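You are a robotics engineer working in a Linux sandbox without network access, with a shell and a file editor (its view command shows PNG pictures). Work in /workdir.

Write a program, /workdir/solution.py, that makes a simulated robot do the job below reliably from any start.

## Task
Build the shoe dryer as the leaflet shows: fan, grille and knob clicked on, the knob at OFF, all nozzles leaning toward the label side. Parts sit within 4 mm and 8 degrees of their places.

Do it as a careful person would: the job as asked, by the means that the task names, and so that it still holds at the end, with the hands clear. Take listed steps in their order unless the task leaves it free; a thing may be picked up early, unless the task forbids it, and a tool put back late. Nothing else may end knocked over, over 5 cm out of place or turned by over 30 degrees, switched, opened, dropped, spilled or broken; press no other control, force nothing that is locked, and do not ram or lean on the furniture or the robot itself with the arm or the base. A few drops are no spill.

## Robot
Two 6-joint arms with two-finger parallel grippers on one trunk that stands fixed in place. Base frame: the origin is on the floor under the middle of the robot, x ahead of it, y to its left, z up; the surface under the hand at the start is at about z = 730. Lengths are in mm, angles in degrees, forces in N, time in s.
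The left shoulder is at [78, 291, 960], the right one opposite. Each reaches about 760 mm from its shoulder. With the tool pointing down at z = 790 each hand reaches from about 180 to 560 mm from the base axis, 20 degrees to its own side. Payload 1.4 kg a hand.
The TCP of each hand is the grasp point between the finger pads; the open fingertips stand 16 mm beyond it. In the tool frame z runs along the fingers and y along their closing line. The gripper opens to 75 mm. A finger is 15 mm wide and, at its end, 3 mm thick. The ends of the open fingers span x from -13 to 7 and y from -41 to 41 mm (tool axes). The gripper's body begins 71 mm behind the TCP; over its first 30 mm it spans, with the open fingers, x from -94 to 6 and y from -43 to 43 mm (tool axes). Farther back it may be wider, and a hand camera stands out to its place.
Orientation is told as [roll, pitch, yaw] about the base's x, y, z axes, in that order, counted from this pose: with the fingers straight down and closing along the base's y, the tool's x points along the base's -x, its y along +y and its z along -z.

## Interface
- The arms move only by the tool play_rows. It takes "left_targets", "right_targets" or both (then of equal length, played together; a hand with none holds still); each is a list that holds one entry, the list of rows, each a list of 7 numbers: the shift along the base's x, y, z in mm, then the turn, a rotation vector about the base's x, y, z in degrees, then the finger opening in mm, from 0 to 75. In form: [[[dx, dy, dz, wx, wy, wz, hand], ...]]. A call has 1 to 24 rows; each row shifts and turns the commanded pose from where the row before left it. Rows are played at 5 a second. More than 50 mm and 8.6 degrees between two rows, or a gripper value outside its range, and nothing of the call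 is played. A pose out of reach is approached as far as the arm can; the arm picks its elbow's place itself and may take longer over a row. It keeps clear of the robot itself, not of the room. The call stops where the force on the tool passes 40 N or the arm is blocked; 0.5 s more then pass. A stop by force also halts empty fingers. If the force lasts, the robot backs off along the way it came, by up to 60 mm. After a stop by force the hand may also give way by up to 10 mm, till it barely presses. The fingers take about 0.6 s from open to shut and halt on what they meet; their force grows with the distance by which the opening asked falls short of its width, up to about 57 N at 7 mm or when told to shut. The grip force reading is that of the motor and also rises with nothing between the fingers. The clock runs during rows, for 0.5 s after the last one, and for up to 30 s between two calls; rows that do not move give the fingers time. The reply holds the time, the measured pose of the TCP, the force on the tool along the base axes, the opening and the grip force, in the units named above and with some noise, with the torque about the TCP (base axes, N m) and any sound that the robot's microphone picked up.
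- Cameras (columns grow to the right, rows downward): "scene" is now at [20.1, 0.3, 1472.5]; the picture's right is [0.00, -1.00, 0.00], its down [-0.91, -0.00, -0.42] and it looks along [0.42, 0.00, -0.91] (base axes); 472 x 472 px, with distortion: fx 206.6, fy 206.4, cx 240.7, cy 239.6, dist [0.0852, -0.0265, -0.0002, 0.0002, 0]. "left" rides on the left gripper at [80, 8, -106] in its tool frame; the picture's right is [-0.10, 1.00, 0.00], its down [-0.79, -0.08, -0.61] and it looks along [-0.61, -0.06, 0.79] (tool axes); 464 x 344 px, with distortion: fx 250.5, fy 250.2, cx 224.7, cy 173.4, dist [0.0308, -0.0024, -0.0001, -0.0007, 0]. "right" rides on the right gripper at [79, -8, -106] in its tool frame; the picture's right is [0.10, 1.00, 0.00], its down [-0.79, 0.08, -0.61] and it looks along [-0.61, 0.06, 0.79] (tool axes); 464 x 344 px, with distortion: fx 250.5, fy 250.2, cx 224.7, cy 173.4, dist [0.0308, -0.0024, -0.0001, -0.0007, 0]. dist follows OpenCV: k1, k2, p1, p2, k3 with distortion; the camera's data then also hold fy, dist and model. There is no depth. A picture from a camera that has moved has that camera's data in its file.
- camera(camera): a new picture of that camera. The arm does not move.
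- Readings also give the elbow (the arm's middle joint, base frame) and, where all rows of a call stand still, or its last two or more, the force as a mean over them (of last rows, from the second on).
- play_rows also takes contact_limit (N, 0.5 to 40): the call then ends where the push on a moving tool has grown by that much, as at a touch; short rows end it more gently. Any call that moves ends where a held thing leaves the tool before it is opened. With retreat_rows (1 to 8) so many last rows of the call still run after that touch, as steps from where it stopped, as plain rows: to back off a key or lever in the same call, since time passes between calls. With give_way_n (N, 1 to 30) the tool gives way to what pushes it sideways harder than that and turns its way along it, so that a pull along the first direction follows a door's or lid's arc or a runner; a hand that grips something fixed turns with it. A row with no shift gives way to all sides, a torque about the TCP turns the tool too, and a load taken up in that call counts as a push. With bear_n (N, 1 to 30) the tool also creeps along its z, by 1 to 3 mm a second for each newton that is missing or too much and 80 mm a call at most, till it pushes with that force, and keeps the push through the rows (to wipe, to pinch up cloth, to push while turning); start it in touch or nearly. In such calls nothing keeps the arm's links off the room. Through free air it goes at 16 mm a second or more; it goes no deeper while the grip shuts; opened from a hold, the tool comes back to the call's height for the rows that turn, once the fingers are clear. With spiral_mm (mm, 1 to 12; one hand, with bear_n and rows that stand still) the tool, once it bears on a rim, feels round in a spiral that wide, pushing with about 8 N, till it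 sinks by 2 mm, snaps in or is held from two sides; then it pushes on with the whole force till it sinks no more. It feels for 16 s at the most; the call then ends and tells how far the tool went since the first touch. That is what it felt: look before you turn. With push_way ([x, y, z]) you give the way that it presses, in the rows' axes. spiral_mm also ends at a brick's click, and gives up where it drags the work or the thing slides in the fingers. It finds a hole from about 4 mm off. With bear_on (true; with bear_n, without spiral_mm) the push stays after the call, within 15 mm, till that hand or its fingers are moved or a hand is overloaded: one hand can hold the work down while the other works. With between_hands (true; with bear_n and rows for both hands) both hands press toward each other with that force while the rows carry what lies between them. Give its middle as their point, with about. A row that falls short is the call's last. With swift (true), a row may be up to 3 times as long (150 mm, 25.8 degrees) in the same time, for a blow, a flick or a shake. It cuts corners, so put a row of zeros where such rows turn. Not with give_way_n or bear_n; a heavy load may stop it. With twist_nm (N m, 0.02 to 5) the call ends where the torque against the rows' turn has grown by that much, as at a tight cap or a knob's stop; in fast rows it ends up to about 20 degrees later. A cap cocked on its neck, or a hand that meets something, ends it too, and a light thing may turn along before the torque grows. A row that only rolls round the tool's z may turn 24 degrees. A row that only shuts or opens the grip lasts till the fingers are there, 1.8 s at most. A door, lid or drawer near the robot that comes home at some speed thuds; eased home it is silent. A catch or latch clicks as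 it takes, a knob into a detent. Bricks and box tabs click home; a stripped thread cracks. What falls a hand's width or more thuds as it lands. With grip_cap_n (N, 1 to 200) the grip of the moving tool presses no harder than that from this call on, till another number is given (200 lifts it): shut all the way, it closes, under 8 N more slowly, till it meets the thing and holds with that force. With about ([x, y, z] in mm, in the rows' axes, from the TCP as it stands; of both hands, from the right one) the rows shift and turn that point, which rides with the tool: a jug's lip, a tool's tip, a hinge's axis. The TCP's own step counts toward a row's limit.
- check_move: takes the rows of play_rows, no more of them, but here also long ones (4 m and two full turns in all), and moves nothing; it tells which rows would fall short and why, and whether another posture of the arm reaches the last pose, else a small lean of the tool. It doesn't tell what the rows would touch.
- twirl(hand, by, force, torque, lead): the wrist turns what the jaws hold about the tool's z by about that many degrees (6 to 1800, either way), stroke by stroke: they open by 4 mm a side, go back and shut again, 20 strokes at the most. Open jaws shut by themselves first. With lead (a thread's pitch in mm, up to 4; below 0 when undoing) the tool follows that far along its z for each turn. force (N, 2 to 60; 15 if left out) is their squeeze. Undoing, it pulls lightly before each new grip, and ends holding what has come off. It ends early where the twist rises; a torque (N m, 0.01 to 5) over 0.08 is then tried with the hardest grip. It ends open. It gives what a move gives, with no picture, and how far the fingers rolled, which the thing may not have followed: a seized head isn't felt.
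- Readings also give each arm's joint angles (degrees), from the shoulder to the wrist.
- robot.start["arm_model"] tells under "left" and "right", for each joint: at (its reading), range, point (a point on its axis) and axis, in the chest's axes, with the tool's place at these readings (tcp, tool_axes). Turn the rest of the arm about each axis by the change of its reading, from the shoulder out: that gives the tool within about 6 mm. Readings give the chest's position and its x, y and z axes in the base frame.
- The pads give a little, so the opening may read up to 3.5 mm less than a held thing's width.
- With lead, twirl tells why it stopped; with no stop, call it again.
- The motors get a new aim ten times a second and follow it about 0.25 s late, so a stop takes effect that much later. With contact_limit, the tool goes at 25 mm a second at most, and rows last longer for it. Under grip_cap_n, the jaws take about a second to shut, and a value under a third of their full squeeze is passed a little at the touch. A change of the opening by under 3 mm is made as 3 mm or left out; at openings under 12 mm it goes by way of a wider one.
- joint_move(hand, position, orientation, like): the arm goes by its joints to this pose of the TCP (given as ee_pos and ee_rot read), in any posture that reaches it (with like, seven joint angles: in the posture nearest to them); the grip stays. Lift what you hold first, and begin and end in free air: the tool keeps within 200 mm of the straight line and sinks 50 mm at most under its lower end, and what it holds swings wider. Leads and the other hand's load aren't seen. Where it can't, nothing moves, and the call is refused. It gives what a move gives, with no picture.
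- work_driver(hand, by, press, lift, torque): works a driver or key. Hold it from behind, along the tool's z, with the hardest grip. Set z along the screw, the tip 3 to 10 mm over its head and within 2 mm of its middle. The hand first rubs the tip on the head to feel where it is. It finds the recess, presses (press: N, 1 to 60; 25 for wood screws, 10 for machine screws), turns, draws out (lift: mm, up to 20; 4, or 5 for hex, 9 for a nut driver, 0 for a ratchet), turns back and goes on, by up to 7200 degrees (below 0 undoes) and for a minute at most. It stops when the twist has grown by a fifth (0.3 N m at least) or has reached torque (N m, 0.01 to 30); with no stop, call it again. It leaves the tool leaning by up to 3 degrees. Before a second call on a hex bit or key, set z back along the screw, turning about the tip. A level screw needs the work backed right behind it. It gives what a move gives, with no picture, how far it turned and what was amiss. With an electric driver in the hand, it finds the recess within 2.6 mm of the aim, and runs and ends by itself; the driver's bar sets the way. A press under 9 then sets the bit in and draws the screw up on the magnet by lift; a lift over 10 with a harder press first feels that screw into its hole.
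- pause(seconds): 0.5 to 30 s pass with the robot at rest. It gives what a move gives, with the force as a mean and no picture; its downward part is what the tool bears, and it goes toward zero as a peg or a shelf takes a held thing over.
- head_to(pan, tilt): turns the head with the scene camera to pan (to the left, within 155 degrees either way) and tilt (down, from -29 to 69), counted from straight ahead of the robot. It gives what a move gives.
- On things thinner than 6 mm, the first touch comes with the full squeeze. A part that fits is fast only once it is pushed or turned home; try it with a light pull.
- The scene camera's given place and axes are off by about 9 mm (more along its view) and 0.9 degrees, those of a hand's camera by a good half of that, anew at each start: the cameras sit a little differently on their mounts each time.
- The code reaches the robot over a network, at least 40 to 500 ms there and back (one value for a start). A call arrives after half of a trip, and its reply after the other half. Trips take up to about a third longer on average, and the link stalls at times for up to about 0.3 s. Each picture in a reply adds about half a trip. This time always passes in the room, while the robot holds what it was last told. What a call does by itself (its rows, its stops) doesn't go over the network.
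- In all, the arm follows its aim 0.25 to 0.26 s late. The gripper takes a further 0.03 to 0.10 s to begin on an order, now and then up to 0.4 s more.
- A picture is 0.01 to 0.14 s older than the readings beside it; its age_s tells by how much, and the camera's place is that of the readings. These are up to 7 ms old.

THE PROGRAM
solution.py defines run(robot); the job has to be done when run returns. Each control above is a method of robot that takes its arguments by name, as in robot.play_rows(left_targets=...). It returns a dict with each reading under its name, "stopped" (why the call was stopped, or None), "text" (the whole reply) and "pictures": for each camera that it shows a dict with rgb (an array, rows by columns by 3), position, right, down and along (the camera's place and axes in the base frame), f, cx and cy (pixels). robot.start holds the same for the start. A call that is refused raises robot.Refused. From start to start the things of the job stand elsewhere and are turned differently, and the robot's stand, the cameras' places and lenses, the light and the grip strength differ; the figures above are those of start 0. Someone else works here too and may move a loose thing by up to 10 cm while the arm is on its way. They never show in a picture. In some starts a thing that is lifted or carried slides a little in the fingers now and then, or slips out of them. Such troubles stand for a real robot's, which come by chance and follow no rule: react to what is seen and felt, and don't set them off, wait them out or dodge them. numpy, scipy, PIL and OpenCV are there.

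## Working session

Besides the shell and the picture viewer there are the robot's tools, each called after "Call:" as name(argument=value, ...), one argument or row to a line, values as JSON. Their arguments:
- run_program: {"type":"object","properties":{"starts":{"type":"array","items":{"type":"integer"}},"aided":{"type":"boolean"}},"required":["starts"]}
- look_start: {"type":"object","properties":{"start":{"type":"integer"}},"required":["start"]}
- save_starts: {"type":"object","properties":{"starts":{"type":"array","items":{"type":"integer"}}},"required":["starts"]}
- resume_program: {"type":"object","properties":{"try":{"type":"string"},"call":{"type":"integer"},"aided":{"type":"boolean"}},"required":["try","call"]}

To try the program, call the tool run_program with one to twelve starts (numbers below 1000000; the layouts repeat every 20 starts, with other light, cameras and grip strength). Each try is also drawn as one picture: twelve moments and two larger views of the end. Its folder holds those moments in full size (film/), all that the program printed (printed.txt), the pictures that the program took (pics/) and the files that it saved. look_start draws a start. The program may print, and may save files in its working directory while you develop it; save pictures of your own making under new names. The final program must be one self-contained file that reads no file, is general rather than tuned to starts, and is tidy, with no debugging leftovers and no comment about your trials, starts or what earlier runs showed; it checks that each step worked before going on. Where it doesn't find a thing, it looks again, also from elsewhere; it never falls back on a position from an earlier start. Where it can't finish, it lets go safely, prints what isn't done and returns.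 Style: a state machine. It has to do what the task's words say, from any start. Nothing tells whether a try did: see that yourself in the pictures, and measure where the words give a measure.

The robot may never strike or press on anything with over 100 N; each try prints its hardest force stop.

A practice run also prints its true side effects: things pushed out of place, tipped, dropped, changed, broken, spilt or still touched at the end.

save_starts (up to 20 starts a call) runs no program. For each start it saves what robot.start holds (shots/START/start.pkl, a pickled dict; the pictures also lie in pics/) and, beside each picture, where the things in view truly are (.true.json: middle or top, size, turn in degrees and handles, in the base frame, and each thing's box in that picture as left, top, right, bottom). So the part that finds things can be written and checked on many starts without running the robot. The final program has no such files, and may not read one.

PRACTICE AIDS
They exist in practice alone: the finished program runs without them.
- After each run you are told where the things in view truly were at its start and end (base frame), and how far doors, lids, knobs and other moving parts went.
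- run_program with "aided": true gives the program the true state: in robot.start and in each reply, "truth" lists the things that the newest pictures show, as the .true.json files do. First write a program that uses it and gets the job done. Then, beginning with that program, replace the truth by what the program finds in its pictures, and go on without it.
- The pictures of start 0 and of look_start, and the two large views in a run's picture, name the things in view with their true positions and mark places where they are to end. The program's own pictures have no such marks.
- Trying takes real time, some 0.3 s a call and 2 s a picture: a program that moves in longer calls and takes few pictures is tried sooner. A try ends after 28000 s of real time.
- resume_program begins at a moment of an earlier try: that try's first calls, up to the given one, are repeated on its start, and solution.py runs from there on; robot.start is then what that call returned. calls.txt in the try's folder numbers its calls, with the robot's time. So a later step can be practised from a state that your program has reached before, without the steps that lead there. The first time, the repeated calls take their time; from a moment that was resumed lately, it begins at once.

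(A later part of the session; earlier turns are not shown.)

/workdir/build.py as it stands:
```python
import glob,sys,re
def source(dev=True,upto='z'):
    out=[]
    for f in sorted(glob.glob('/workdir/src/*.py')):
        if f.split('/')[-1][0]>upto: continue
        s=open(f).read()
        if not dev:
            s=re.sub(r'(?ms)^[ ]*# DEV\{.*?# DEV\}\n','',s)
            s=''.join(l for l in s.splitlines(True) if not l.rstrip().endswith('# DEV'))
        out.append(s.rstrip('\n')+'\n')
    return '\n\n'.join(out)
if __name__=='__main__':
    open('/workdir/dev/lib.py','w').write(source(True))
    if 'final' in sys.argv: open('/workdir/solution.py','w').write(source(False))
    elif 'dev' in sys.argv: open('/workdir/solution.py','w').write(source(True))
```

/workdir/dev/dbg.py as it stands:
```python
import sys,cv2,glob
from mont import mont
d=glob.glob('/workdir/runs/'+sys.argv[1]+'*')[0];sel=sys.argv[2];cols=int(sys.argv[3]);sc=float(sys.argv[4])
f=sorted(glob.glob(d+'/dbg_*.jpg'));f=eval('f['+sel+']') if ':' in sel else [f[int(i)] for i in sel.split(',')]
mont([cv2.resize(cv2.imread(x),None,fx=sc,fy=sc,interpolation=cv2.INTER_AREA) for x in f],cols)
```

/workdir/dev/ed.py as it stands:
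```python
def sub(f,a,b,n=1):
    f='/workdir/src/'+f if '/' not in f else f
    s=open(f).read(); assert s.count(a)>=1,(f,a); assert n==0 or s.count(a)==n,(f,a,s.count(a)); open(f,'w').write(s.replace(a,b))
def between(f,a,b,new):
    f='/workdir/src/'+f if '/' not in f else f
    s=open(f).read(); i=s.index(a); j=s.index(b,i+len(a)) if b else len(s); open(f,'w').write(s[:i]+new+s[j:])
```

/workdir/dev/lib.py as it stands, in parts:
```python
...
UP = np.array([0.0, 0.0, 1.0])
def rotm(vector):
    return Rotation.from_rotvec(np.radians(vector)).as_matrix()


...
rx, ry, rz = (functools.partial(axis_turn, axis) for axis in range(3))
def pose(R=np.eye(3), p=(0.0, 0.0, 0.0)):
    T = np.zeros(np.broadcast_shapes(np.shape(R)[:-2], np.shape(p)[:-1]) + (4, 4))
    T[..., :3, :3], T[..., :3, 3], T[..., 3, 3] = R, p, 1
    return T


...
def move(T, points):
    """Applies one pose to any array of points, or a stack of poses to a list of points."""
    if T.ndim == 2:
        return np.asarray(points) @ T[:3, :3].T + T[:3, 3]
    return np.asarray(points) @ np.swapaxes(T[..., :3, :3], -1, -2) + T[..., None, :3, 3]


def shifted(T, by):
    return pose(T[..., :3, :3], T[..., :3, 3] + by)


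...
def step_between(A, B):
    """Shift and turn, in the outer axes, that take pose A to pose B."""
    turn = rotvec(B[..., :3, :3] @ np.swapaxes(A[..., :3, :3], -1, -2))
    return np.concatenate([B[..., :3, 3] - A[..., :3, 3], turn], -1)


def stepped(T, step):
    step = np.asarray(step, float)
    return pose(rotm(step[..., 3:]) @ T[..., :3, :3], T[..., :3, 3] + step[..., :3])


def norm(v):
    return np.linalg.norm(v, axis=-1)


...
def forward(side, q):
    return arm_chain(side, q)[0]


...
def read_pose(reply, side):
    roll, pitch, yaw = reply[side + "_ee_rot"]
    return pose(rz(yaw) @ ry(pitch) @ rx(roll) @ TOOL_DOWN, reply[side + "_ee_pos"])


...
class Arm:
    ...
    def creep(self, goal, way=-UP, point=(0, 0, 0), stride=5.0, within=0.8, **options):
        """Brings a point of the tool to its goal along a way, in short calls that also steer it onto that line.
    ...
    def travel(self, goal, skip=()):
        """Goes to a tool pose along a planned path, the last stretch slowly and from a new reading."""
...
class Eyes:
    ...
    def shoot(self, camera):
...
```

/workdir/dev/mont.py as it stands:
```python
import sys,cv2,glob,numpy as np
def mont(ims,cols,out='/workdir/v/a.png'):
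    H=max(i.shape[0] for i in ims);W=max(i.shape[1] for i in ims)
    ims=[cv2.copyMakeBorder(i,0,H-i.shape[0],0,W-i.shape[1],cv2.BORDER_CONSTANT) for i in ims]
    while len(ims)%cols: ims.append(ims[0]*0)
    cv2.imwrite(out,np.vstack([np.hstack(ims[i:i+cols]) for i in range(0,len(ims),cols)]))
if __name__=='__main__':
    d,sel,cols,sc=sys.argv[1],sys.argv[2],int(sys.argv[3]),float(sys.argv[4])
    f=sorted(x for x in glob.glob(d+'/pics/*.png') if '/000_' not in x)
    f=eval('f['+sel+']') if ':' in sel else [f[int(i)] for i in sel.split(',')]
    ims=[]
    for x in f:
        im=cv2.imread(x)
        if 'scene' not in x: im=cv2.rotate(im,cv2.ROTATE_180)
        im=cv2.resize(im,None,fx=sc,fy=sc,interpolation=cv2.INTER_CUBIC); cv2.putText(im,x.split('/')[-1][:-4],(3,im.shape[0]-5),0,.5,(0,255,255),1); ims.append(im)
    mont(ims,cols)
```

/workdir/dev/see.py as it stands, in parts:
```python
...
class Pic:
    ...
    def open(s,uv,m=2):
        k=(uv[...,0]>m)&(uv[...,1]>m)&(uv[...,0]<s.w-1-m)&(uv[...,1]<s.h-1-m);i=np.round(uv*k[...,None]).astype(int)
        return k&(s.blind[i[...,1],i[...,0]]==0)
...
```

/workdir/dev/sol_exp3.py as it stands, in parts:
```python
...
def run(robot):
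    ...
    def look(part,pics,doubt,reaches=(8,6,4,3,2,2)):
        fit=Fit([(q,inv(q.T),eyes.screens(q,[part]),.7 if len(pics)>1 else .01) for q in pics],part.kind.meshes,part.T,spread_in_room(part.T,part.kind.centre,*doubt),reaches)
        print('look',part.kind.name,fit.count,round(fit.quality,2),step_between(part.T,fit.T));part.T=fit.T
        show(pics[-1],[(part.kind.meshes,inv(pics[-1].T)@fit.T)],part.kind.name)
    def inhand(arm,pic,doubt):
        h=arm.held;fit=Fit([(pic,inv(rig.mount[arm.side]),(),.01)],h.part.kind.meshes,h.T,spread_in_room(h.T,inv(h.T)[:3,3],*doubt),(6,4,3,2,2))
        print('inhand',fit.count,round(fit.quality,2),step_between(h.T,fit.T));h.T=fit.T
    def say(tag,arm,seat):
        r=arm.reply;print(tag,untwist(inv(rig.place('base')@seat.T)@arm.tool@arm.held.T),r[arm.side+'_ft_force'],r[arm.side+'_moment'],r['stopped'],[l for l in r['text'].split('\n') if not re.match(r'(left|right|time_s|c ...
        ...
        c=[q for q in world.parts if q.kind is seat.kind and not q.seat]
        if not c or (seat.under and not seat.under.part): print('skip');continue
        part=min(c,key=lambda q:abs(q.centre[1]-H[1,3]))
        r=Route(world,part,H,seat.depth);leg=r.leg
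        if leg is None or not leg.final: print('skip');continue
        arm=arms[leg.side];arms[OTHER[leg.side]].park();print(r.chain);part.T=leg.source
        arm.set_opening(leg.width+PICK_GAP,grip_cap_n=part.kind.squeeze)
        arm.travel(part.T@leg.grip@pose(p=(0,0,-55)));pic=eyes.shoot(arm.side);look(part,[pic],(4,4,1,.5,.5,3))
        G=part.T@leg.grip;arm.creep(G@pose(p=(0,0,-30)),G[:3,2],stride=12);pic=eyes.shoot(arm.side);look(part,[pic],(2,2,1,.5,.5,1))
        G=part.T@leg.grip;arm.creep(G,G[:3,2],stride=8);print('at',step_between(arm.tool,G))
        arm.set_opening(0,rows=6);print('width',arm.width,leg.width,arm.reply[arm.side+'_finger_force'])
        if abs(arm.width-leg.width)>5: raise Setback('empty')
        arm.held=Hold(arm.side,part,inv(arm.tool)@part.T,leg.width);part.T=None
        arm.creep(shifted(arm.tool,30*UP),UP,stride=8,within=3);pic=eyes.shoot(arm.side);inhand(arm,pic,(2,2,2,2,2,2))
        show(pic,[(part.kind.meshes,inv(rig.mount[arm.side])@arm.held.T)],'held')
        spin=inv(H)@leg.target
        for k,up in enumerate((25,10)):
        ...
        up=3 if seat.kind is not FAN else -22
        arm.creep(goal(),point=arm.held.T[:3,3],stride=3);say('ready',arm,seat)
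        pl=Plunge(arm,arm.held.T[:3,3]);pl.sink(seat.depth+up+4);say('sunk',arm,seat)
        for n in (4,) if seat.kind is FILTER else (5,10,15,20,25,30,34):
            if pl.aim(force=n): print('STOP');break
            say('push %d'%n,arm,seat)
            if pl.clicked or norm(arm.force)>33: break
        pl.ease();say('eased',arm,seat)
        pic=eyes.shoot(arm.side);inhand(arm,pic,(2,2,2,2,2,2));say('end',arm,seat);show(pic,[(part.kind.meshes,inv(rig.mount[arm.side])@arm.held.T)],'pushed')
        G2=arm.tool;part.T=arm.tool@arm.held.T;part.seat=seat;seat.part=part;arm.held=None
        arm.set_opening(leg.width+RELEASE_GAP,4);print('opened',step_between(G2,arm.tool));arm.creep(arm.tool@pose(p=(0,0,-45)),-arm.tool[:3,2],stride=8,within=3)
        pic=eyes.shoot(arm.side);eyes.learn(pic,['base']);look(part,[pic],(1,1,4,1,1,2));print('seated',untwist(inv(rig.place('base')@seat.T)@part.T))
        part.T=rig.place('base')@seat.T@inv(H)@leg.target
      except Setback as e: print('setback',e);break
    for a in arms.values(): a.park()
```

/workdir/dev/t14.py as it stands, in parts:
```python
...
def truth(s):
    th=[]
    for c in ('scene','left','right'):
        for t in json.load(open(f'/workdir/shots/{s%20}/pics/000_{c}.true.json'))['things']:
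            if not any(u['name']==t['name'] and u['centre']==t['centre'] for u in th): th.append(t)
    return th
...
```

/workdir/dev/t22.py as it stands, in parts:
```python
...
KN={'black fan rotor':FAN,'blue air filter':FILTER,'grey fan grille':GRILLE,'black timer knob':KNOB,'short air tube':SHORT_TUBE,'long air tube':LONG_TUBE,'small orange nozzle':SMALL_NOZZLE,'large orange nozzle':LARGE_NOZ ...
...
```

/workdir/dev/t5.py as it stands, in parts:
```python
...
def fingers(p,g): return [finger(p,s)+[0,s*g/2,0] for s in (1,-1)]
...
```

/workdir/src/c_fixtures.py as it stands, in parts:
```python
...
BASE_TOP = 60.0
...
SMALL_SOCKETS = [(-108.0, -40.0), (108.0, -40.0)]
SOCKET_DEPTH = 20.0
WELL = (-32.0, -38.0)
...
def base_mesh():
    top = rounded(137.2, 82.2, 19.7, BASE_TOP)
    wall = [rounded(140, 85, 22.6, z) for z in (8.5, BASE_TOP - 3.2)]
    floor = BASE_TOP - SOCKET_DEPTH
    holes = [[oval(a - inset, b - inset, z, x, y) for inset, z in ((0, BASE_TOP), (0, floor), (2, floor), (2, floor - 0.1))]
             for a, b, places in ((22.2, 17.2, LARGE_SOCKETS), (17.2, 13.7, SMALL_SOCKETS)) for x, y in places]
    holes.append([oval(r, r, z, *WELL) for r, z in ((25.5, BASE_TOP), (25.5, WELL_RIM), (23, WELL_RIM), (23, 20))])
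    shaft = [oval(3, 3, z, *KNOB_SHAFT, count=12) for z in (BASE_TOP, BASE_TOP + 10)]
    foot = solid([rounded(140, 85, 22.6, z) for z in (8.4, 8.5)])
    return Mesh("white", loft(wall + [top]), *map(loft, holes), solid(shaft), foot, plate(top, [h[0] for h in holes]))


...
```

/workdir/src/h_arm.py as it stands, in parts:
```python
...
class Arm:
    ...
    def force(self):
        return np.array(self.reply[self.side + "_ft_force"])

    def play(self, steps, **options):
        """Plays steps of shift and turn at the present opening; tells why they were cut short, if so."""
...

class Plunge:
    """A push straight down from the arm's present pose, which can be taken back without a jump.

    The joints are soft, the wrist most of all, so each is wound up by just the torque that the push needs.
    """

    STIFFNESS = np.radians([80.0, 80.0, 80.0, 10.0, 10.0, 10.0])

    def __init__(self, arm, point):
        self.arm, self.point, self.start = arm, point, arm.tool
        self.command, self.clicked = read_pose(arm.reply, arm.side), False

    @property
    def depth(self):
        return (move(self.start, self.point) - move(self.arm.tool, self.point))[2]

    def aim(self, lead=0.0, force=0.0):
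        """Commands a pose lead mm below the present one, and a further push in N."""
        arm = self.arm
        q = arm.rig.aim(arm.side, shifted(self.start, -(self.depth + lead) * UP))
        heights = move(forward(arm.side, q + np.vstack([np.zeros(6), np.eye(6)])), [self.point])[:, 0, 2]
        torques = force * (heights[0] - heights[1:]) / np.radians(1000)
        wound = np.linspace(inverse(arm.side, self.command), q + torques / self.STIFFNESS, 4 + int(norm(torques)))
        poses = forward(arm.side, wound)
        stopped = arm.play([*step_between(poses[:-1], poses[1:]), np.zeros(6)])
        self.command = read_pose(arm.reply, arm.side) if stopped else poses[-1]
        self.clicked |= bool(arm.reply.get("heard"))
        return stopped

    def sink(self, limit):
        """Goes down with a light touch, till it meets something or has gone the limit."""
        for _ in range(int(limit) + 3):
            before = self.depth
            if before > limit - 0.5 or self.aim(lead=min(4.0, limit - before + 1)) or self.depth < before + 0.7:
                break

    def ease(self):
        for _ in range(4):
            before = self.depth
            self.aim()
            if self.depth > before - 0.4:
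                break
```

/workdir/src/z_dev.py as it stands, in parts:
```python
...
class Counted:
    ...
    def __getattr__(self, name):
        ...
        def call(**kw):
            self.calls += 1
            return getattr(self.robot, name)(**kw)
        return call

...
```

```bash
cd /workdir; python3 - <<'E'
import sys; sys.path.insert(0,'dev')
from ed import *
sub('z_dev.py',"            return getattr(self.robot, name)(**kw)\n","            self.last = getattr(self.robot, name)(**kw)\n            return self.last\n")
f='/workdir/dev/sol_exp3.py'
sub(f,"        G=part.T@leg.grip;arm.creep(G@pose(p=(0,0,-30))","""        if 'truth' in robot.last:
            th=robot.last['truth'];th=th['things'] if isinstance(th,dict) else th
            t=min([t for t in th if KN.get(t['name']) is part.kind],key=lambda t:norm(part.centre-t['centre']))
            if norm(part.centre-t['centre'])>15:
                t0=min([u for u in truth(11) if u['name']==t['name']],key=lambda u:norm(part.centre-u['centre']))
                print('moved',t0,t);part.T=stepped(part.T,np.r_[np.array(t['centre'])-t0['centre'],0,0,t['yaw']-t0['yaw']])
                arm.travel(part.T@leg.grip@pose(p=(0,0,-55)));pic=eyes.shoot(arm.side);look(part,[pic],(4,4,1,.5,.5,3))
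        G=part.T@leg.grip;arm.creep(G@pose(p=(0,0,-30))""")
E
python3 build.py; cp dev/sol_exp3.py solution.py; echo 023_start31/state174.pkl > dev/resume.txt; sed -n 173,176p runs/023_start31/calls.txt;  grep -E "=====|call|sunk|push|eased|opened|seated|ready|end |stopped|STOP" runs/023_start31/printed.txt | cut -c1-170 | sed 's/  */ /g' | head -4
```

```text
173 234.6 s play_rows
174 234.7 s camera
175 236.4 s play_rows
176 238.9 s play_rows
call 63
===== fan
ready [ 0.24 -0.2 12.43 0.7 -0.11 119.96] [-0.4, 1.2, 0.7] [-0.05, 0.04, 0.02] None []
sunk [ 0.7 0.59 1.52 0.6 -0.05 119.95] [3.0, 2.4, 1.5] [-0.09, 0.1, -0.04] None []
```

Call:
resume_program(
  try="023_start31",
  call=174,
  aided=true,
)

```text
start 31: the program crashed; ended at 467 s after 177 calls; force stops 0; side effects: dryer tube2 is still touched; picture: runs/024_start31/film.png
truly, at the start (base frame, mm): white dryer base middle [485.0, -80.0, 775.0], turned -90.0 degrees; blue air filter middle [290.0, -41.0, 747.0], turned 175.0 degrees; short air tube middle [511.0, 158.0, 777.0], turned 15.0 degrees; small orange nozzle middle [444.0, 215.0, 771.0], turned -12.0 degrees; short air tube middle [606.0, -441.0, 767.0], turned 87.0 degrees; small orange nozzle middle [465.0, -299.0, 751.0], turned 66.0 degrees; long air tube middle [588.0, 167.0, 805.0], turned -92.0 degrees; large orange nozzle middle [409.0, 340.0, 770.0], turned 29.0 degrees; long air tube middle [487.0, -489.0, 805.0], turned -13.0 degrees; large orange nozzle middle [482.0, -375.0, 754.0], turned 98.0 degrees; black fan rotor middle [273.0, 87.0, 754.0], turned -137.0 degrees; grey fan grille middle [330.0, -132.0, 749.0], turned -90.0 degrees; black timer knob middle [330.0, -207.0, 748.0], turned -140.0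 degrees; brown work board middle [430.0, -80.0, 744.0], turned -90.0 degrees
truly, at the end (base frame, mm): white dryer base middle [486.0, -81.0, 775.0], turned -90.0 degrees; short air tube middle [511.0, 158.0, 777.0], turned 15.0 degrees; short air tube middle [606.0, -441.0, 767.0], turned 87.0 degrees; small orange nozzle middle [465.0, -300.0, 751.0], turned 66.0 degrees; long air tube middle [533.0, -27.0, 849.0], turned -90.0 degrees; long air tube middle [487.0, -489.0, 805.0], turned -13.0 degrees; large orange nozzle middle [482.0, -375.0, 754.0], turned 98.0 degrees; grey fan grille middle [448.0, -49.0, 811.0], turned -104.0 degrees; black timer knob middle [444.0, -124.0, 809.0], turned -92.0 degrees; brown work board middle [430.0, -80.0, 744.0], turned -90.0 degrees; dryer leaflet middle [810.0, -80.0, 863.0], turned -90.0 degrees
, 740.0], 40), ('left', [530.0, -25.0, 780.0], 40)]
look long tube 140 0.95 [-3.02  0.13  0.99 -0.01  0.19 -0.07]
look long tube 147 0.93 [-1.17  1.64  0.17 -0.14  1.02 -0.11]
at [-0.32 -1.05  1.95 -0.18  0.5  -0.02]
width 41.8 43.4 52.9
inhand 82 0.85 [-3.03  0.87  1.82 -0.03 -1.99 -0.08]
inhand 81 0.85 [ 0.73 -0.02 -0.31  0.04  0.41  0.  ]
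{'base': True} ('base', 57, 1.0, 0.18, 3.42)
hover [ 2.53  1.77 49.    0.36 -0.61 -0.11] [5.5, -5.1, 0.8] [0.02, 0.02, -0.04] None []
inhand 83 0.81 [-0.84  0.12  0.51 -0.07 -0.65  0.09]
{'base': True} ('base', 94, 0.86, 1.87, 1.93)
hover [ 0.44  0.37 30.74  0.48 -0.25 -0.16] [-0.8, -0.1, 0.1] [0.01, 0.08, -0.04] None []
ready [ 0.26  1.01 23.54  0.59 -0.1  -0.03] [-2.5, 1.5, 9.3] [0.06, 0.16, 0.01] None []
sunk [-0.15  1.36 23.46  0.69 -0.1  -0.03] [-0.8, -0.7, 11.8] [0.17, 0.21, 0.04] None []
push 5 [ 0.23  0.23 22.23  0.39 -0.02 -0.16] [-4.6, 3.9, 13.2] [0.01, 0.01, 0.04] None []
push 10 [ 1.05 -1.19 20.64 -0.2   0.31 -0.2 ] [-5.0, 2.5, 19.9] [-0.04, 0.06, -0.02] None []
push 15 [-0.95 -3.39 15.81 -1.07  0.89 -0.15] [-4.3, 3.0, 24.7] [-0.09, 0.01, 0.01] None []
push 20 [-2.03 -5.81 10.4  -1.75  1.32 -0.34] [-6.1, 4.3, 31.3] [-0.17, -0.01, 0.02] None []
push 25 [-3.19 -7.18  8.71 -1.94  1.48 -0.41] [-7.6, 4.5, 38.5] [-0.22, -0.11, 0.05] None []
Traceback (most recent call last):
  File "solution.py", line 75, in run
    pl.ease();say('eased',arm,seat)
    ~~~~~~~^^
  File "/workdir/dev/lib.py", line 1336, in ease
    self.aim()
    ~~~~~~~~^^
  File "/workdir/dev/lib.py", line 1321, in aim
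    stopped = arm.play([*step_between(poses[:-1], poses[1:]), np.zeros(6)])
  File "/workdir/dev/lib.py", line 1203, in play
    self.reply = self.robot.play_rows(**{self.side + "_targets": [rows[first:first + 24]]}, **options)
                 ~~~~~~~~~~~~~~~~~~~~^^^^^^^^^^^^^^^^^^^^^^^^^^^^^^^^^^^^^^^^^^^^^^^^^^^^^^^^^^^^^^^^^
  File "/workdir/dev/lib.py", line 1622, in call
    self.last = getattr(self.robot, name)(**kw)
                ~~~~~~~~~~~~~~~~~~~~~~~~~^^^^^^
Refused: row 1 steps farther than a row can; nothing moved
```

```bash
cd /workdir; grep -E "=====|call|sunk|push|eased|opened|seated|ready|end |stopped|STOP|moved" runs/024_start31/printed.txt | cut -c1-170 | sed 's/  */ /g' | head -34; cd dev; python3 dbg.py 024 '6:18' 4 0.42
```

```text
call 174
===== knob
moved {'name': 'black timer knob', 'centre': [330.0, -207.0, 748.0], 'size': [27.0, 27.0, 17.0], 'yaw': -140.0, 'tilt': 0, 'foot_top_z': [740.0, 757.0], 'box': [285, 252,
ready [-0.3 0.5 13.03 -0.07 0.02 0.39] [0.5, -0.5, 1.1] [0.0, -0.01, 0.01] None []
sunk [ 0.69 0.63 -0.63 0.07 0.06 0.49] [-0.8, 0.3, 1.4] [0.0, 0.02, -0.04] None []
push 5 [-0.17 0.09 -1.16 -0.12 -0.06 0.49] [-1.2, -1.4, 5.5] [0.06, 0.0, 0.02] None []
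push 10 [ 0.44 0.36 -2.06 -0.25 -0.09 0.39] [-1.5, -1.9, 9.9] [0.09, 0.02, -0.02] None []
push 15 [-0.28 -0.02 -2.66 -0.2 -0.01 0.49] [1.7, 0.4, 16.0] [0.06, 0.02, 0.0] None []
push 20 [-0.29 -0.14 -3.76 -0.28 0.04 0.49] [0.3, 1.4, 20.5] [0.04, 0.03, -0.02] None []
push 25 [-0.03 0.05 -4.96 -0.38 -0.12 0.39] [-1.9, -0.9, 24.6] [0.03, -0.09, -0.07] None ['heard: snap']
eased [ 0.28 0.4 -1.56 -0.08 -0.19 0.39] [0.3, -0.2, -0.3] [0.01, 0.0, -0.01] None []
end [ 0.33 0.32 -1.24 -0.22 -0.24 0.42] [0.3, -0.2, -0.3] [0.01, 0.0, -0.01] None []
opened [-0.1 0.3 -0. -0. 0. 0.1]
seated [-0.56 0.31 -1.62 -0.18 -0.08 0.43]
call 231
===== grille
ready [ -0.18 0.09 17.75 0.57 0.36 164.86] [2.2, 1.4, -0.8] [0.01, 0.05, 0.0] None []
sunk [ -0.7 0.63 11.37 0.8 0.03 164.85] [-0.2, 0.6, 0.9] [0.0, -0.02, 0.0] None []
push 5 [ -0.09 -0.03 5.46 0.34 0.67 164.85] [-3.6, -2.6, 1.8] [-0.02, -0.04, -0.01] None []
push 10 [ -0.36 -0.5 4.09 0.55 0.2 164.94] [-1.7, 0.1, 8.8] [-0.14, 0.09, -0.02] None []
push 15 [ -0.33 -0.54 3.28 0.29 0.38 164.94] [-2.7, -0.6, 12.5] [-0.16, 0.26, 0.01] None []
push 20 [ -0.66 -0.76 2.4 0.69 0.17 165.14] [1.0, 2.4, 20.2] [-0.2, 0.11, -0.02] None []
push 25 [ -0.36 -0.68 1. 0.34 -0.21 165.14] [0.7, 1.9, 24.2] [-0.2, 0.06, 0.0] None []
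push 30 [ 0.34 -1.97 -1.22 -0.66 -0.21 165.23] [-2.6, -0.5, 28.4] [-0.28, -0.19, 0.02] None []
push 34 [ 0.99 -3.38 -6.62 -1.32 0.17 165.32] [-2.3, -0.2, 31.3] [-0.25, -0.16, 0.0] None []
eased [ 0.05 0.68 5.38 -0.36 -0.96 165.24] [0.1, 1.1, -0.3] [-0.02, -0.02, -0.01] None []
end [ -0.03 0.45 4.27 -4.14 -1.35 165.18] [0.1, 1.1, -0.3] [-0.02, -0.02, -0.01] None []
opened [-0.95 -0.31 -0.99 0.08 0.28 -0. ]
seated [ -1.11 -0.27 4.66 -4.5 -1.53 164.94]
call 282
===== long tube
ready [ 0.26 1.01 23.54 0.59 -0.1 -0.03] [-2.5, 1.5, 9.3] [0.06, 0.16, 0.01] None []
sunk [-0.15 1.36 23.46 0.69 -0.1 -0.03] [-0.8, -0.7, 11.8] [0.17, 0.21, 0.04] None []
push 5 [ 0.23 0.23 22.23 0.39 -0.02 -0.16] [-4.6, 3.9, 13.2] [0.01, 0.01, 0.04] None []
```

View /workdir/v/a.png

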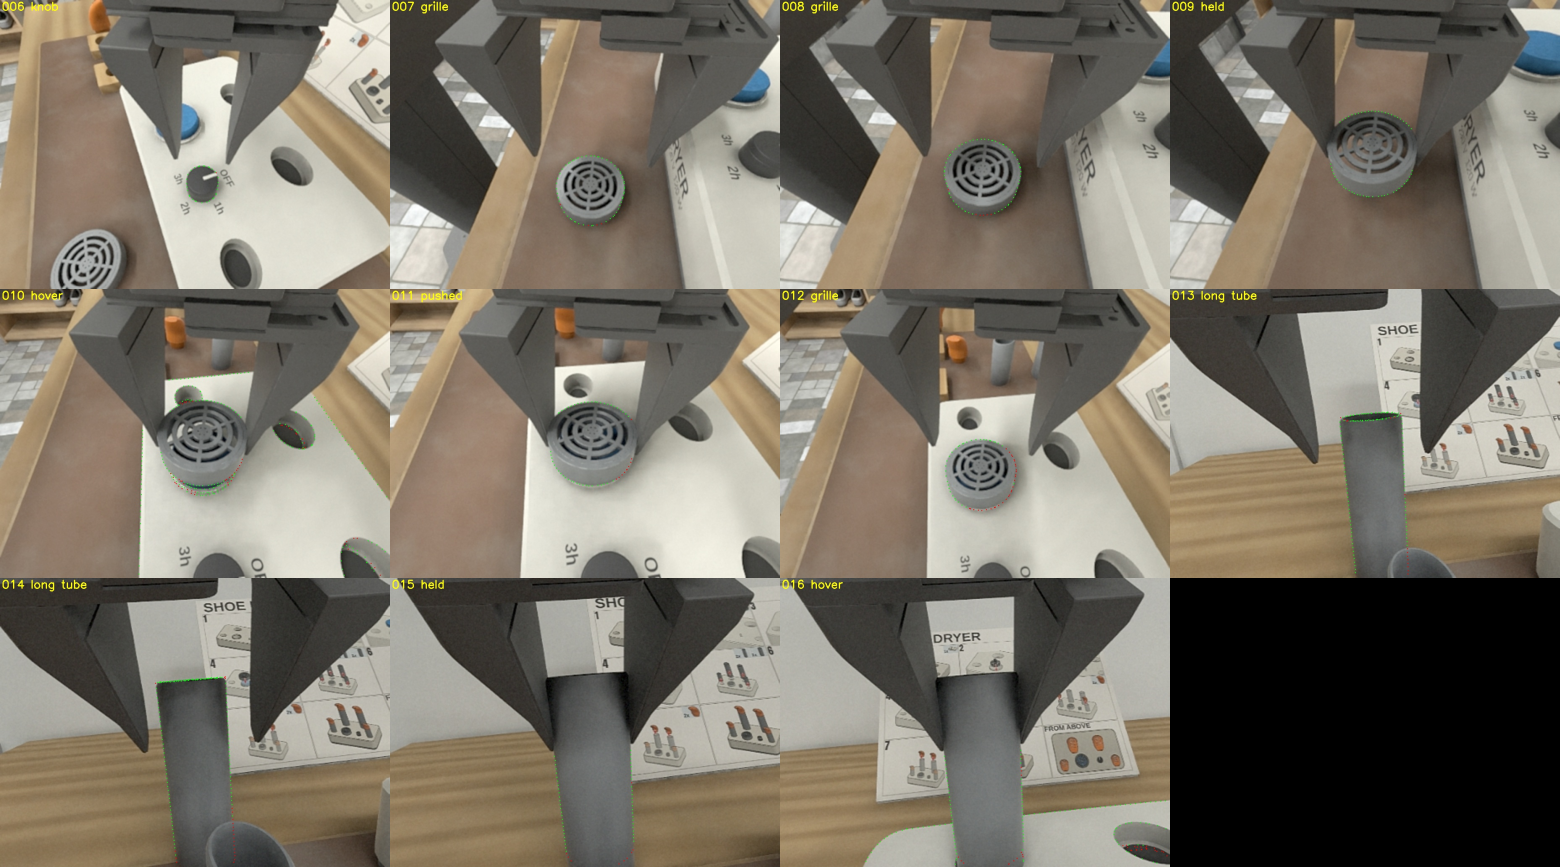

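```bash
cd /workdir; cat start0/pics/000_scene.json | head -c 600; echo; ls start0/pics; cd dev; python3 - <<'E'
import cv2,glob,numpy as np
from mont import mont
ims=[]
fs=sorted(glob.glob('/workdir/runs/024_start31/pics/*.png'));print([f.split('/')[-1] for f in fs][-16:])
for f,(x,y) in ((fs[-8],(232,175)),(fs[-7],(232,175)),(fs[-6],(228,165)),(fs[-5],(228,130))):
    im=cv2.imread(f);im=im[y-65:y+65,x-75:x+75][::-1,::-1];im=(255*(im/255.)**.8).astype(np.uint8);ims.append(cv2.resize(im,None,fx=5,fy=5,interpolation=cv2.INTER_CUBIC))
mont(ims,2)
E
```

```text
{"position": [20.1, 0.3, 1472.5], "right": [0.0036, -1.0, 0.0], "down": [-0.9062, -0.0033, -0.4229], "along": [0.4229, 0.0015, -0.9062], "f": 206.6, "cx": 240.7, "cy": 239.6, "fy": 206.4, "dist": [0.0852, -0.0265, -0.0002, 0.0002, 0], "model": "radial", "age_s": 0.038}
000_left.json
000_left.png
000_right.json
000_right.png
000_scene.json
000_scene.png
['233_right.png', '240_right.png', '258_right.png', '267_right.png', '272_right.png', '275_right.png', '286_right.png', '290_right.png', '295_right.png', '314_right.png', '322_right.png', '329_left.png', '332_left.png', '348_left.png', '351_left.png', '357_left.png']
```

View /workdir/v/a.png

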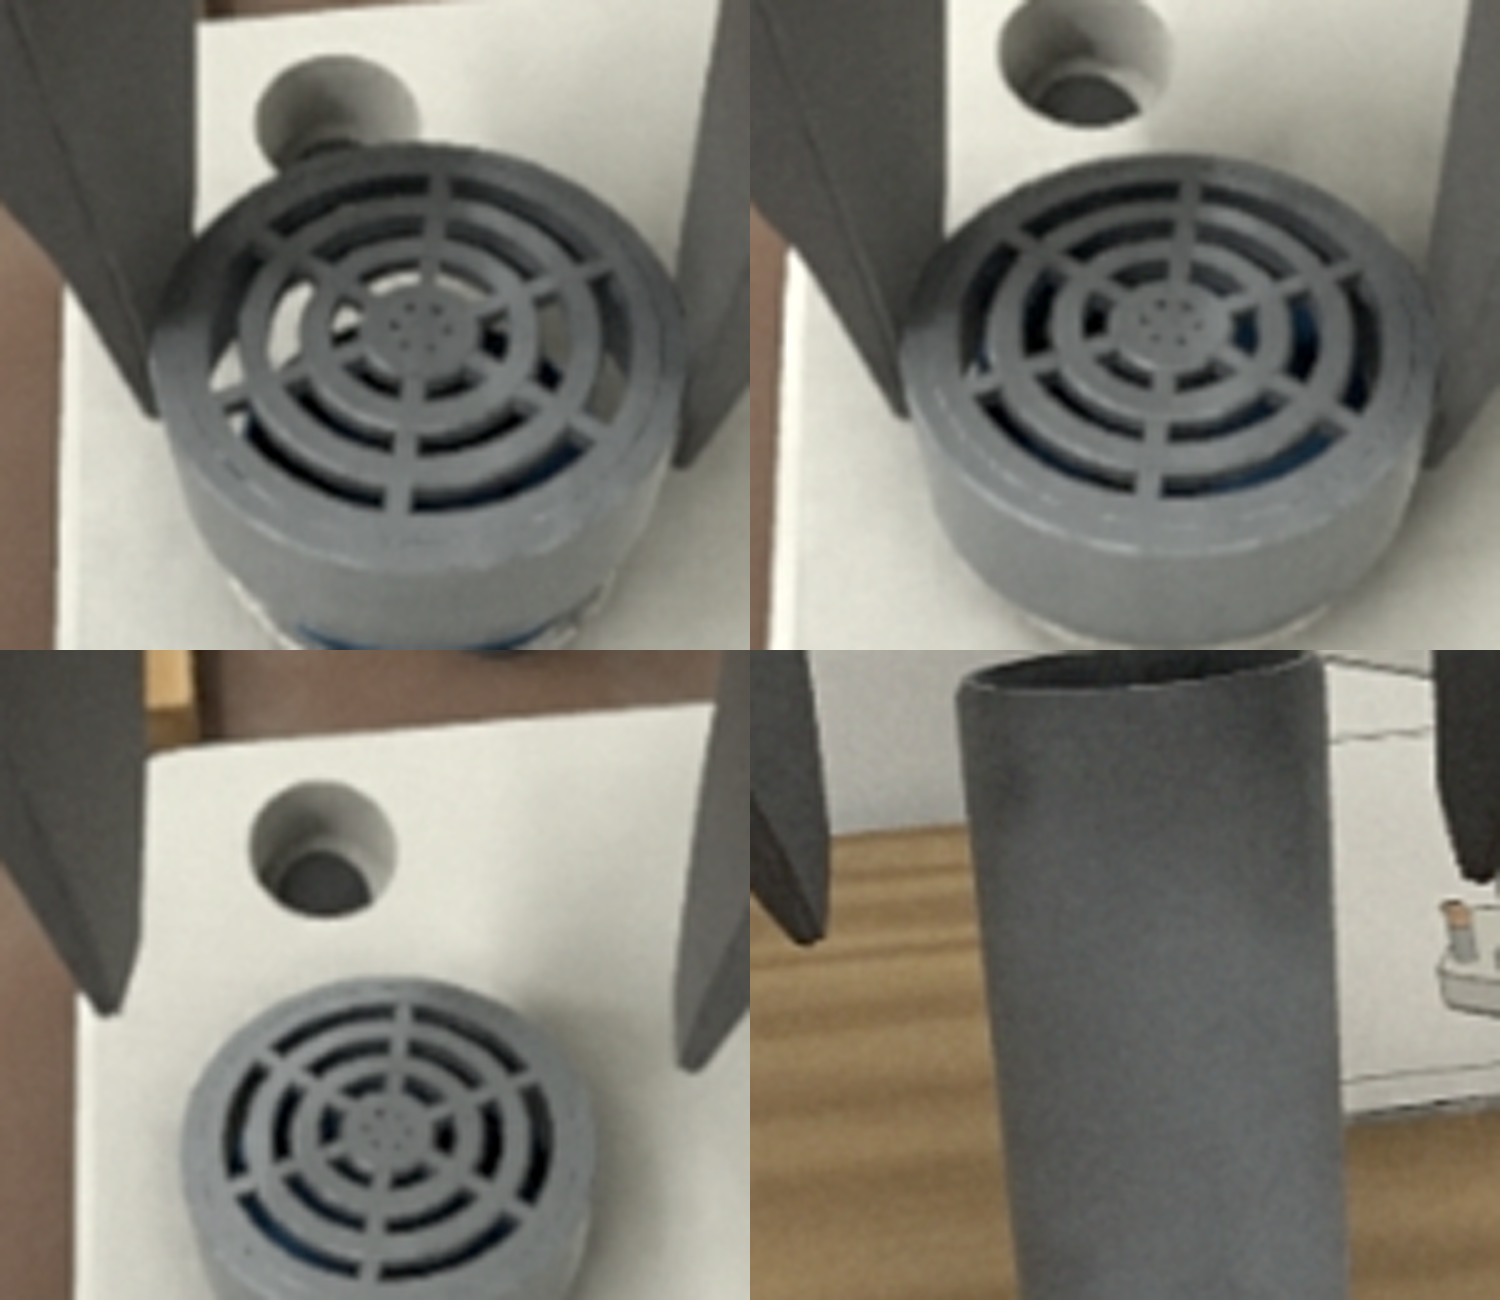

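```bash
cd /workdir
python3 - <<'E'
import sys; sys.path.insert(0,'dev')
from ed import *
between('h_arm.py','class Plunge:',None,'''class Plunge:
    """Lowers a point of the tool along the upright line through its goal, and pushes there.

    It keeps track of the command, so that the push can be taken back without a jump. The joints are
    soft, the wrist most of all, so each is wound up by just the torque that a straight push needs.
    """

    STIFFNESS = np.radians([80.0, 80.0, 80.0, 10.0, 10.0, 10.0])

    def __init__(self, arm, goal, point):
        self.arm, self.goal, self.point = arm, goal, point
        self.command, self.trim, self.clicked = read_pose(arm.reply, arm.side), np.zeros(3), False

    @property
    def offset(self):
        return move(self.arm.tool, self.point) - move(self.goal, self.point)

    @property
    def height(self):
        return self.offset[2]

    def order(self, height, force=0.0):
        """Commands a height over the goal, and a further push in N; tells why it was cut short, if so."""
        arm = self.arm
        q = arm.rig.aim(arm.side, shifted(self.goal, self.trim + height * UP))
        heights = move(forward(arm.side, q + np.vstack([np.zeros(6), np.eye(6)])), [self.point])[:, 0, 2]
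        wound = forward(arm.side, q + force * (heights[0] - heights[1:]) / np.radians(1000) / self.STIFFNESS)
        rows = 2 + int(norm(step_between(self.command, wound) / [8, 8, 8, 2, 2, 2]))
        poses = stepped(self.command, np.linspace(0, 1, rows + 1)[:, None] * step_between(self.command, wound))
        stopped = arm.play([*step_between(poses[:-1], poses[1:]), np.zeros(6)])
        self.command = read_pose(arm.reply, arm.side) if stopped else wound
        self.clicked |= bool(arm.reply.get("heard"))
        return stopped

    def sink(self, steer_above):
        """Goes down till it meets something, steering onto the line as long as it is above a height."""
        ordered = self.height
        while ordered > -14 and ordered > self.height - 10:
            if self.height > steer_above:
                self.trim -= 0.7 * self.offset * [1, 1, 0]
            ordered -= 3
            if self.order(ordered) or self.arm.force[2] > 4.5:
                break

    def push(self, force):
        return self.order(self.height, force)

    def ease(self):
        for _ in range(4):
            before = self.height
            self.push(0)
            if self.height < before + 0.4:
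                break
''')
sub('c_fixtures.py','SOCKET_DEPTH = 20.0','SOCKET_DEPTH = 16.0')
sub('c_fixtures.py','floor = BASE_TOP - SOCKET_DEPTH','floor = BASE_TOP - 20')
s=open('/workdir/dev/sol_exp3.py').read()
a=s.index('        up=3 if');b=s.index("        pic=eyes.shoot(arm.side);inhand(arm,pic,(2,2,2,2,2,2));say('end'")
s=s[:a]+'''        pickle.dump((rng,rig,world,arms,eyes,seats,arm,seat,spin),open('hover%d.pkl'%robot.calls,'wb'));print('hover call',robot.calls)
        for off in eval(open('/workdir/dev/offs.txt').read()):
            up=-seat.depth;G=shifted(goal(),[*off,0]);pt=arm.held.T[:3,3]
            arm.creep(shifted(G,(seat.depth+8)*UP),UP,pt,stride=12,within=3)
            pl=Plunge(arm,G,pt);pl.sink(8);o=pl.offset;pl.push(6);print('peck',off,o+[*off,0],pl.offset+[*off,0],arm.force,arm.reply[arm.side+'_moment']);pl.ease()
        return
'''+s[b:]
open('/workdir/dev/sol_exp4.py','w').write(s)
E
python3 build.py; cp dev/sol_exp4.py solution.py; echo 024_start31/state231.pkl > dev/resume.txt; echo "[(x,y) for x in (0,-1.2,1.2,-2.4,2.4) for y in (0,-1.2,1.2,-2.4,2.4)]" > dev/offs.txt
```

```text
(no output)
```

Call:
resume_program(
  try="024_start31",
  call=231,
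  aided=true,
)

```text
start 31: the program ran to its end; ended at 844 s after 426 calls; force stops 0; side effects: dryer grille is still touched; picture: runs/025_start31/film.png
truly, at the start (base frame, mm): white dryer base middle [485.0, -80.0, 775.0], turned -90.0 degrees; blue air filter middle [290.0, -41.0, 747.0], turned 175.0 degrees; short air tube middle [511.0, 158.0, 777.0], turned 15.0 degrees; small orange nozzle middle [444.0, 215.0, 771.0], turned -12.0 degrees; short air tube middle [606.0, -441.0, 767.0], turned 87.0 degrees; small orange nozzle middle [465.0, -299.0, 751.0], turned 66.0 degrees; long air tube middle [588.0, 167.0, 805.0], turned -92.0 degrees; large orange nozzle middle [409.0, 340.0, 770.0], turned 29.0 degrees; long air tube middle [487.0, -489.0, 805.0], turned -13.0 degrees; large orange nozzle middle [482.0, -375.0, 754.0], turned 98.0 degrees; black fan rotor middle [273.0, 87.0, 754.0], turned -137.0 degrees; grey fan grille middle [330.0, -132.0, 749.0], turned -90.0 degrees; black timer knob middle [330.0, -207.0, 748.0], turned -140.0 degrees; brown work board middle [430.0, -80.0, 744.0], turned -90.0 degrees
truly, at the end (base frame, mm): white dryer base middle [485.0, -80.0, 775.0], turned -90.0 degrees; blue air filter middle [448.0, -47.0, 807.0], turned -163.0 degrees; short air tube middle [511.0, 158.0, 777.0], turned 15.0 degrees; small orange nozzle middle [444.0, 215.0, 771.0], turned -12.0 degrees; short air tube middle [606.0, -441.0, 767.0], turned 87.0 degrees; long air tube middle [588.0, 167.0, 805.0], turned -92.0 degrees; large orange nozzle middle [409.0, 340.0, 770.0], turned 29.0 degrees; long air tube middle [487.0, -489.0, 805.0], turned -13.0 degrees; large orange nozzle middle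 [482.0, -375.0, 754.0], turned 98.0 degrees; grey fan grille middle [449.0, -44.0, 814.0], turned -105.0 degrees; black timer knob middle [443.0, -124.0, 809.0], turned -92.0 degrees; brown work board middle [430.0, -80.0, 744.0], turned -90.0 degrees; dryer leaflet middle [810.0, -80.0, 863.0], turned -90.0 degrees
0.8] [-0.03, 0.03, 0.01] None []
inhand 77 0.75 [-0.   -0.01  0.02  0.02 -0.27 -0.01]
{'base': True} ('base', 157, 0.93, 0.64, 1.42)
hover [ -0.41   0.48  22.87   0.47   0.29 164.82] [1.4, 1.5, -1.3] [-0.04, 0.0, -0.01] None []
hover call 258
peck (0, 0) [1.05 1.13 5.41] [0.72 1.32 4.68] [-1.1 -2.3  4.9] [-0.07, 0.05, 0.01]
peck (0, -1.2) [ 0.97 -0.67  5.95] [ 0.14 -0.01  5.01] [-1.9 -2.9  2. ] [-0.03, -0.07, 0.0]
peck (0, 1.2) [0.4  1.18 5.3 ] [0.11 1.78 4.97] [-1.4 -0.7  5. ] [-0.07, 0.08, 0.0]
peck (0, -2.4) [ 0.91 -1.47  1.46] [ 0.47 -1.56  0.96] [-2.4 -1.5  4.2] [-0.05, 0.01, 0.01]
peck (0, 2.4) [0.85 3.2  5.47] [0.77 2.51 4.77] [-2.4 -2.2  4.5] [-0.06, 0.09, -0.01]
peck (-1.2, 0) [-0.58  0.05  5.32] [-1.55  0.28  5.23] [-2.1 -1.4  3.5] [-0.07, 0.03, -0.04]
peck (-1.2, -1.2) [-1.42 -1.56  5.18] [-1.88 -0.93  5.07] [1.7 2.  5.3] [-0.12, 0.05, 0.01]
peck (-1.2, 1.2) [-1.39  1.15  4.88] [-2.04  1.82  4.86] [-1.7 -1.8  6. ] [0.07, -0.07, 0.01]
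peck (-1.2, -2.4) [ 0.3  -1.89  5.69] [-0.3  -0.79  5.56] [5.7 4.1 5.1] [-0.1, 0.03, -0.06]
peck (-1.2, 2.4) [-1.19  1.93  5.56] [-1.64  2.34  4.66] [-2.2 -1.8  5.8] [0.06, -0.12, -0.01]
peck (1.2, 0) [1.96 0.51 5.71] [1.62 0.64 5.01] [-0.6 -0.1  5. ] [-0.08, 0.06, 0.0]
peck (1.2, -1.2) [ 2.18 -0.88  5.44] [ 1.86 -0.57  5.02] [-3.  -0.9  4.1] [-0.06, 0.01, 0.02]
peck (1.2, 1.2) [1.96 1.88 5.17] [1.59 1.61 4.67] [ 0.1 -0.3  5.3] [0.0, 0.08, 0.0]
peck (1.2, -2.4) [ 2.4  -2.51  5.47] [ 1.18 -1.2   4.93] [-4.4 -3.4  2.7] [0.1, 0.06, 0.02]
peck (1.2, 2.4) [1.15 2.33 5.15] [0.25 2.85 4.45] [ 0.8 -0.5  6.4] [0.0, 0.14, 0.04]
peck (-2.4, 0) [-3.62 -0.83  5.43] [-3.55 -1.21  5.12] [-3.3 -2.4  4.6] [0.02, -0.11, 0.03]
peck (-2.4, -1.2) [-2.65 -1.57  5.26] [-3.12 -0.98  4.84] [1.7 0.8 6.9] [0.12, -0.12, 0.04]
peck (-2.4, 1.2) [-1.97  1.04  5.21] [-2.03  1.04  4.8 ] [-0.9 -1.1  5.4] [0.01, -0.12, 0.02]
peck (-2.4, -2.4) [-0.65 -1.37  5.49] [-1.73 -0.48  5.06] [-1.4 -1.3  3.6] [-0.03, -0.09, 0.02]
peck (-2.4, 2.4) [-2.21  2.35  5.6 ] [-2.57  2.85  4.79] [-1.2 -0.8  5. ] [-0.04, 0.06, -0.02]
peck (2.4, 0) [3.08 0.55 5.16] [2.55 0.96 4.66] [-2.1 -2.1  5.3] [-0.14, -0.05, 0.04]
peck (2.4, -1.2) [ 2.76 -0.33  5.98] [2.1  0.35 5.03] [-6.  -5.4  3.6] [-0.01, 0.05, 0.05]
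peck (2.4, 1.2) [1.27 0.35 5.29] [1.16 0.68 4.77] [3.7 4.4 7.7] [-0.12, -0.09, -0.04]
peck (2.4, -2.4) [ 1.06 -2.06  5.45] [ 0.8  -2.31  4.86] [-1.8 -1.2  4.6] [-0.03, 0.05, -0.02]
peck (2.4, 2.4) [2.54 2.14 5.15] [1.96 3.05 4.83] [-0.3 -0.7  4.8] [-0.05, -0.05, 0.05]
```

```bash
cd /workdir; python3 - <<'E'
import sys; sys.path.insert(0,'dev')
from ed import *
sub('h_arm.py','''    def order(self, height, force=0.0):
        """Commands a height over the goal, and a further push in N; tells why it was cut short, if so."""''','''    def order(self, height, force=(0, 0, 0)):
        """Commands a height over the goal, and a further force in N; tells why it was cut short, if so."""''')
sub('h_arm.py','''        heights = move(forward(arm.side, q + np.vstack([np.zeros(6), np.eye(6)])), [self.point])[:, 0, 2]
        wound = forward(arm.side, q + force * (heights[0] - heights[1:]) / np.radians(1000) / self.STIFFNESS)''','''        places = move(forward(arm.side, q + np.vstack([np.zeros(6), np.eye(6)])), [self.point])[:, 0]
        wound = forward(arm.side, q + (places[1:] - places[0]) @ force / np.radians(1000) / self.STIFFNESS)''')
sub('h_arm.py','''    def push(self, force):
        return self.order(self.height, force)''','''    def push(self, down, sideways=(0, 0, 0)):
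        return self.order(self.height, sideways - down * UP)''')
s=open('/workdir/dev/sol_exp4.py').read()
a=s.index('        for off in eval');b=s.index("        pic=eyes.shoot(arm.side);inhand(arm,pic,(2,2,2,2,2,2));say('end'")
s=s[:a]+'''        for off,az,tilt,fl in eval(open('/workdir/dev/offs.txt').read()):
            up=-seat.depth;G=shifted(goal(),[*off,0]);pt=arm.held.T[:3,3];d=rz(az)[:,0];c=move(G,pt)
            Gt=pose(rotm(np.cross(UP,d)*tilt),c+2.7*d)@pose(p=-c)@G
            arm.creep(shifted(arm.tool,(11-(move(arm.tool,pt)-c)[2])*UP),UP,pt,stride=12,within=3)
            arm.creep(shifted(Gt,11*UP),-UP,pt)
            pl=Plunge(arm,Gt,pt);pl.sink(8);O=lambda:move(arm.tool,pt)-move(goal(),pt)-[.9,-1.5,0];o=[O()]
            pl.trim*=0;pl.goal=shifted(Gt,-3*d)
            pl.push(2,-fl*d);o.append(O());pl.push(3,-fl*1.3*d);o.append(O())
            pl.goal=shifted(G,pl.offset*[1,1,0]-.3*d);pl.push(3,-fl*.7*d);o.append(O());pl.push(5);o.append(O())
            print('hook',off,az,tilt,fl,*[x.round(1) for x in o],arm.force);pl.ease()
        return
'''+s[b:]
open('/workdir/dev/sol_exp4.py','w').write(s)
E
python3 build.py; cp dev/sol_exp4.py solution.py; echo "[(o,az,5,3) for az in (0,90,180,270) for o in ((0,0),(.9,-1.5),(2,-3),(2.4,-.2),(-.6,-2.7))]" > dev/offs.txt
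```

```text
(no output)
```

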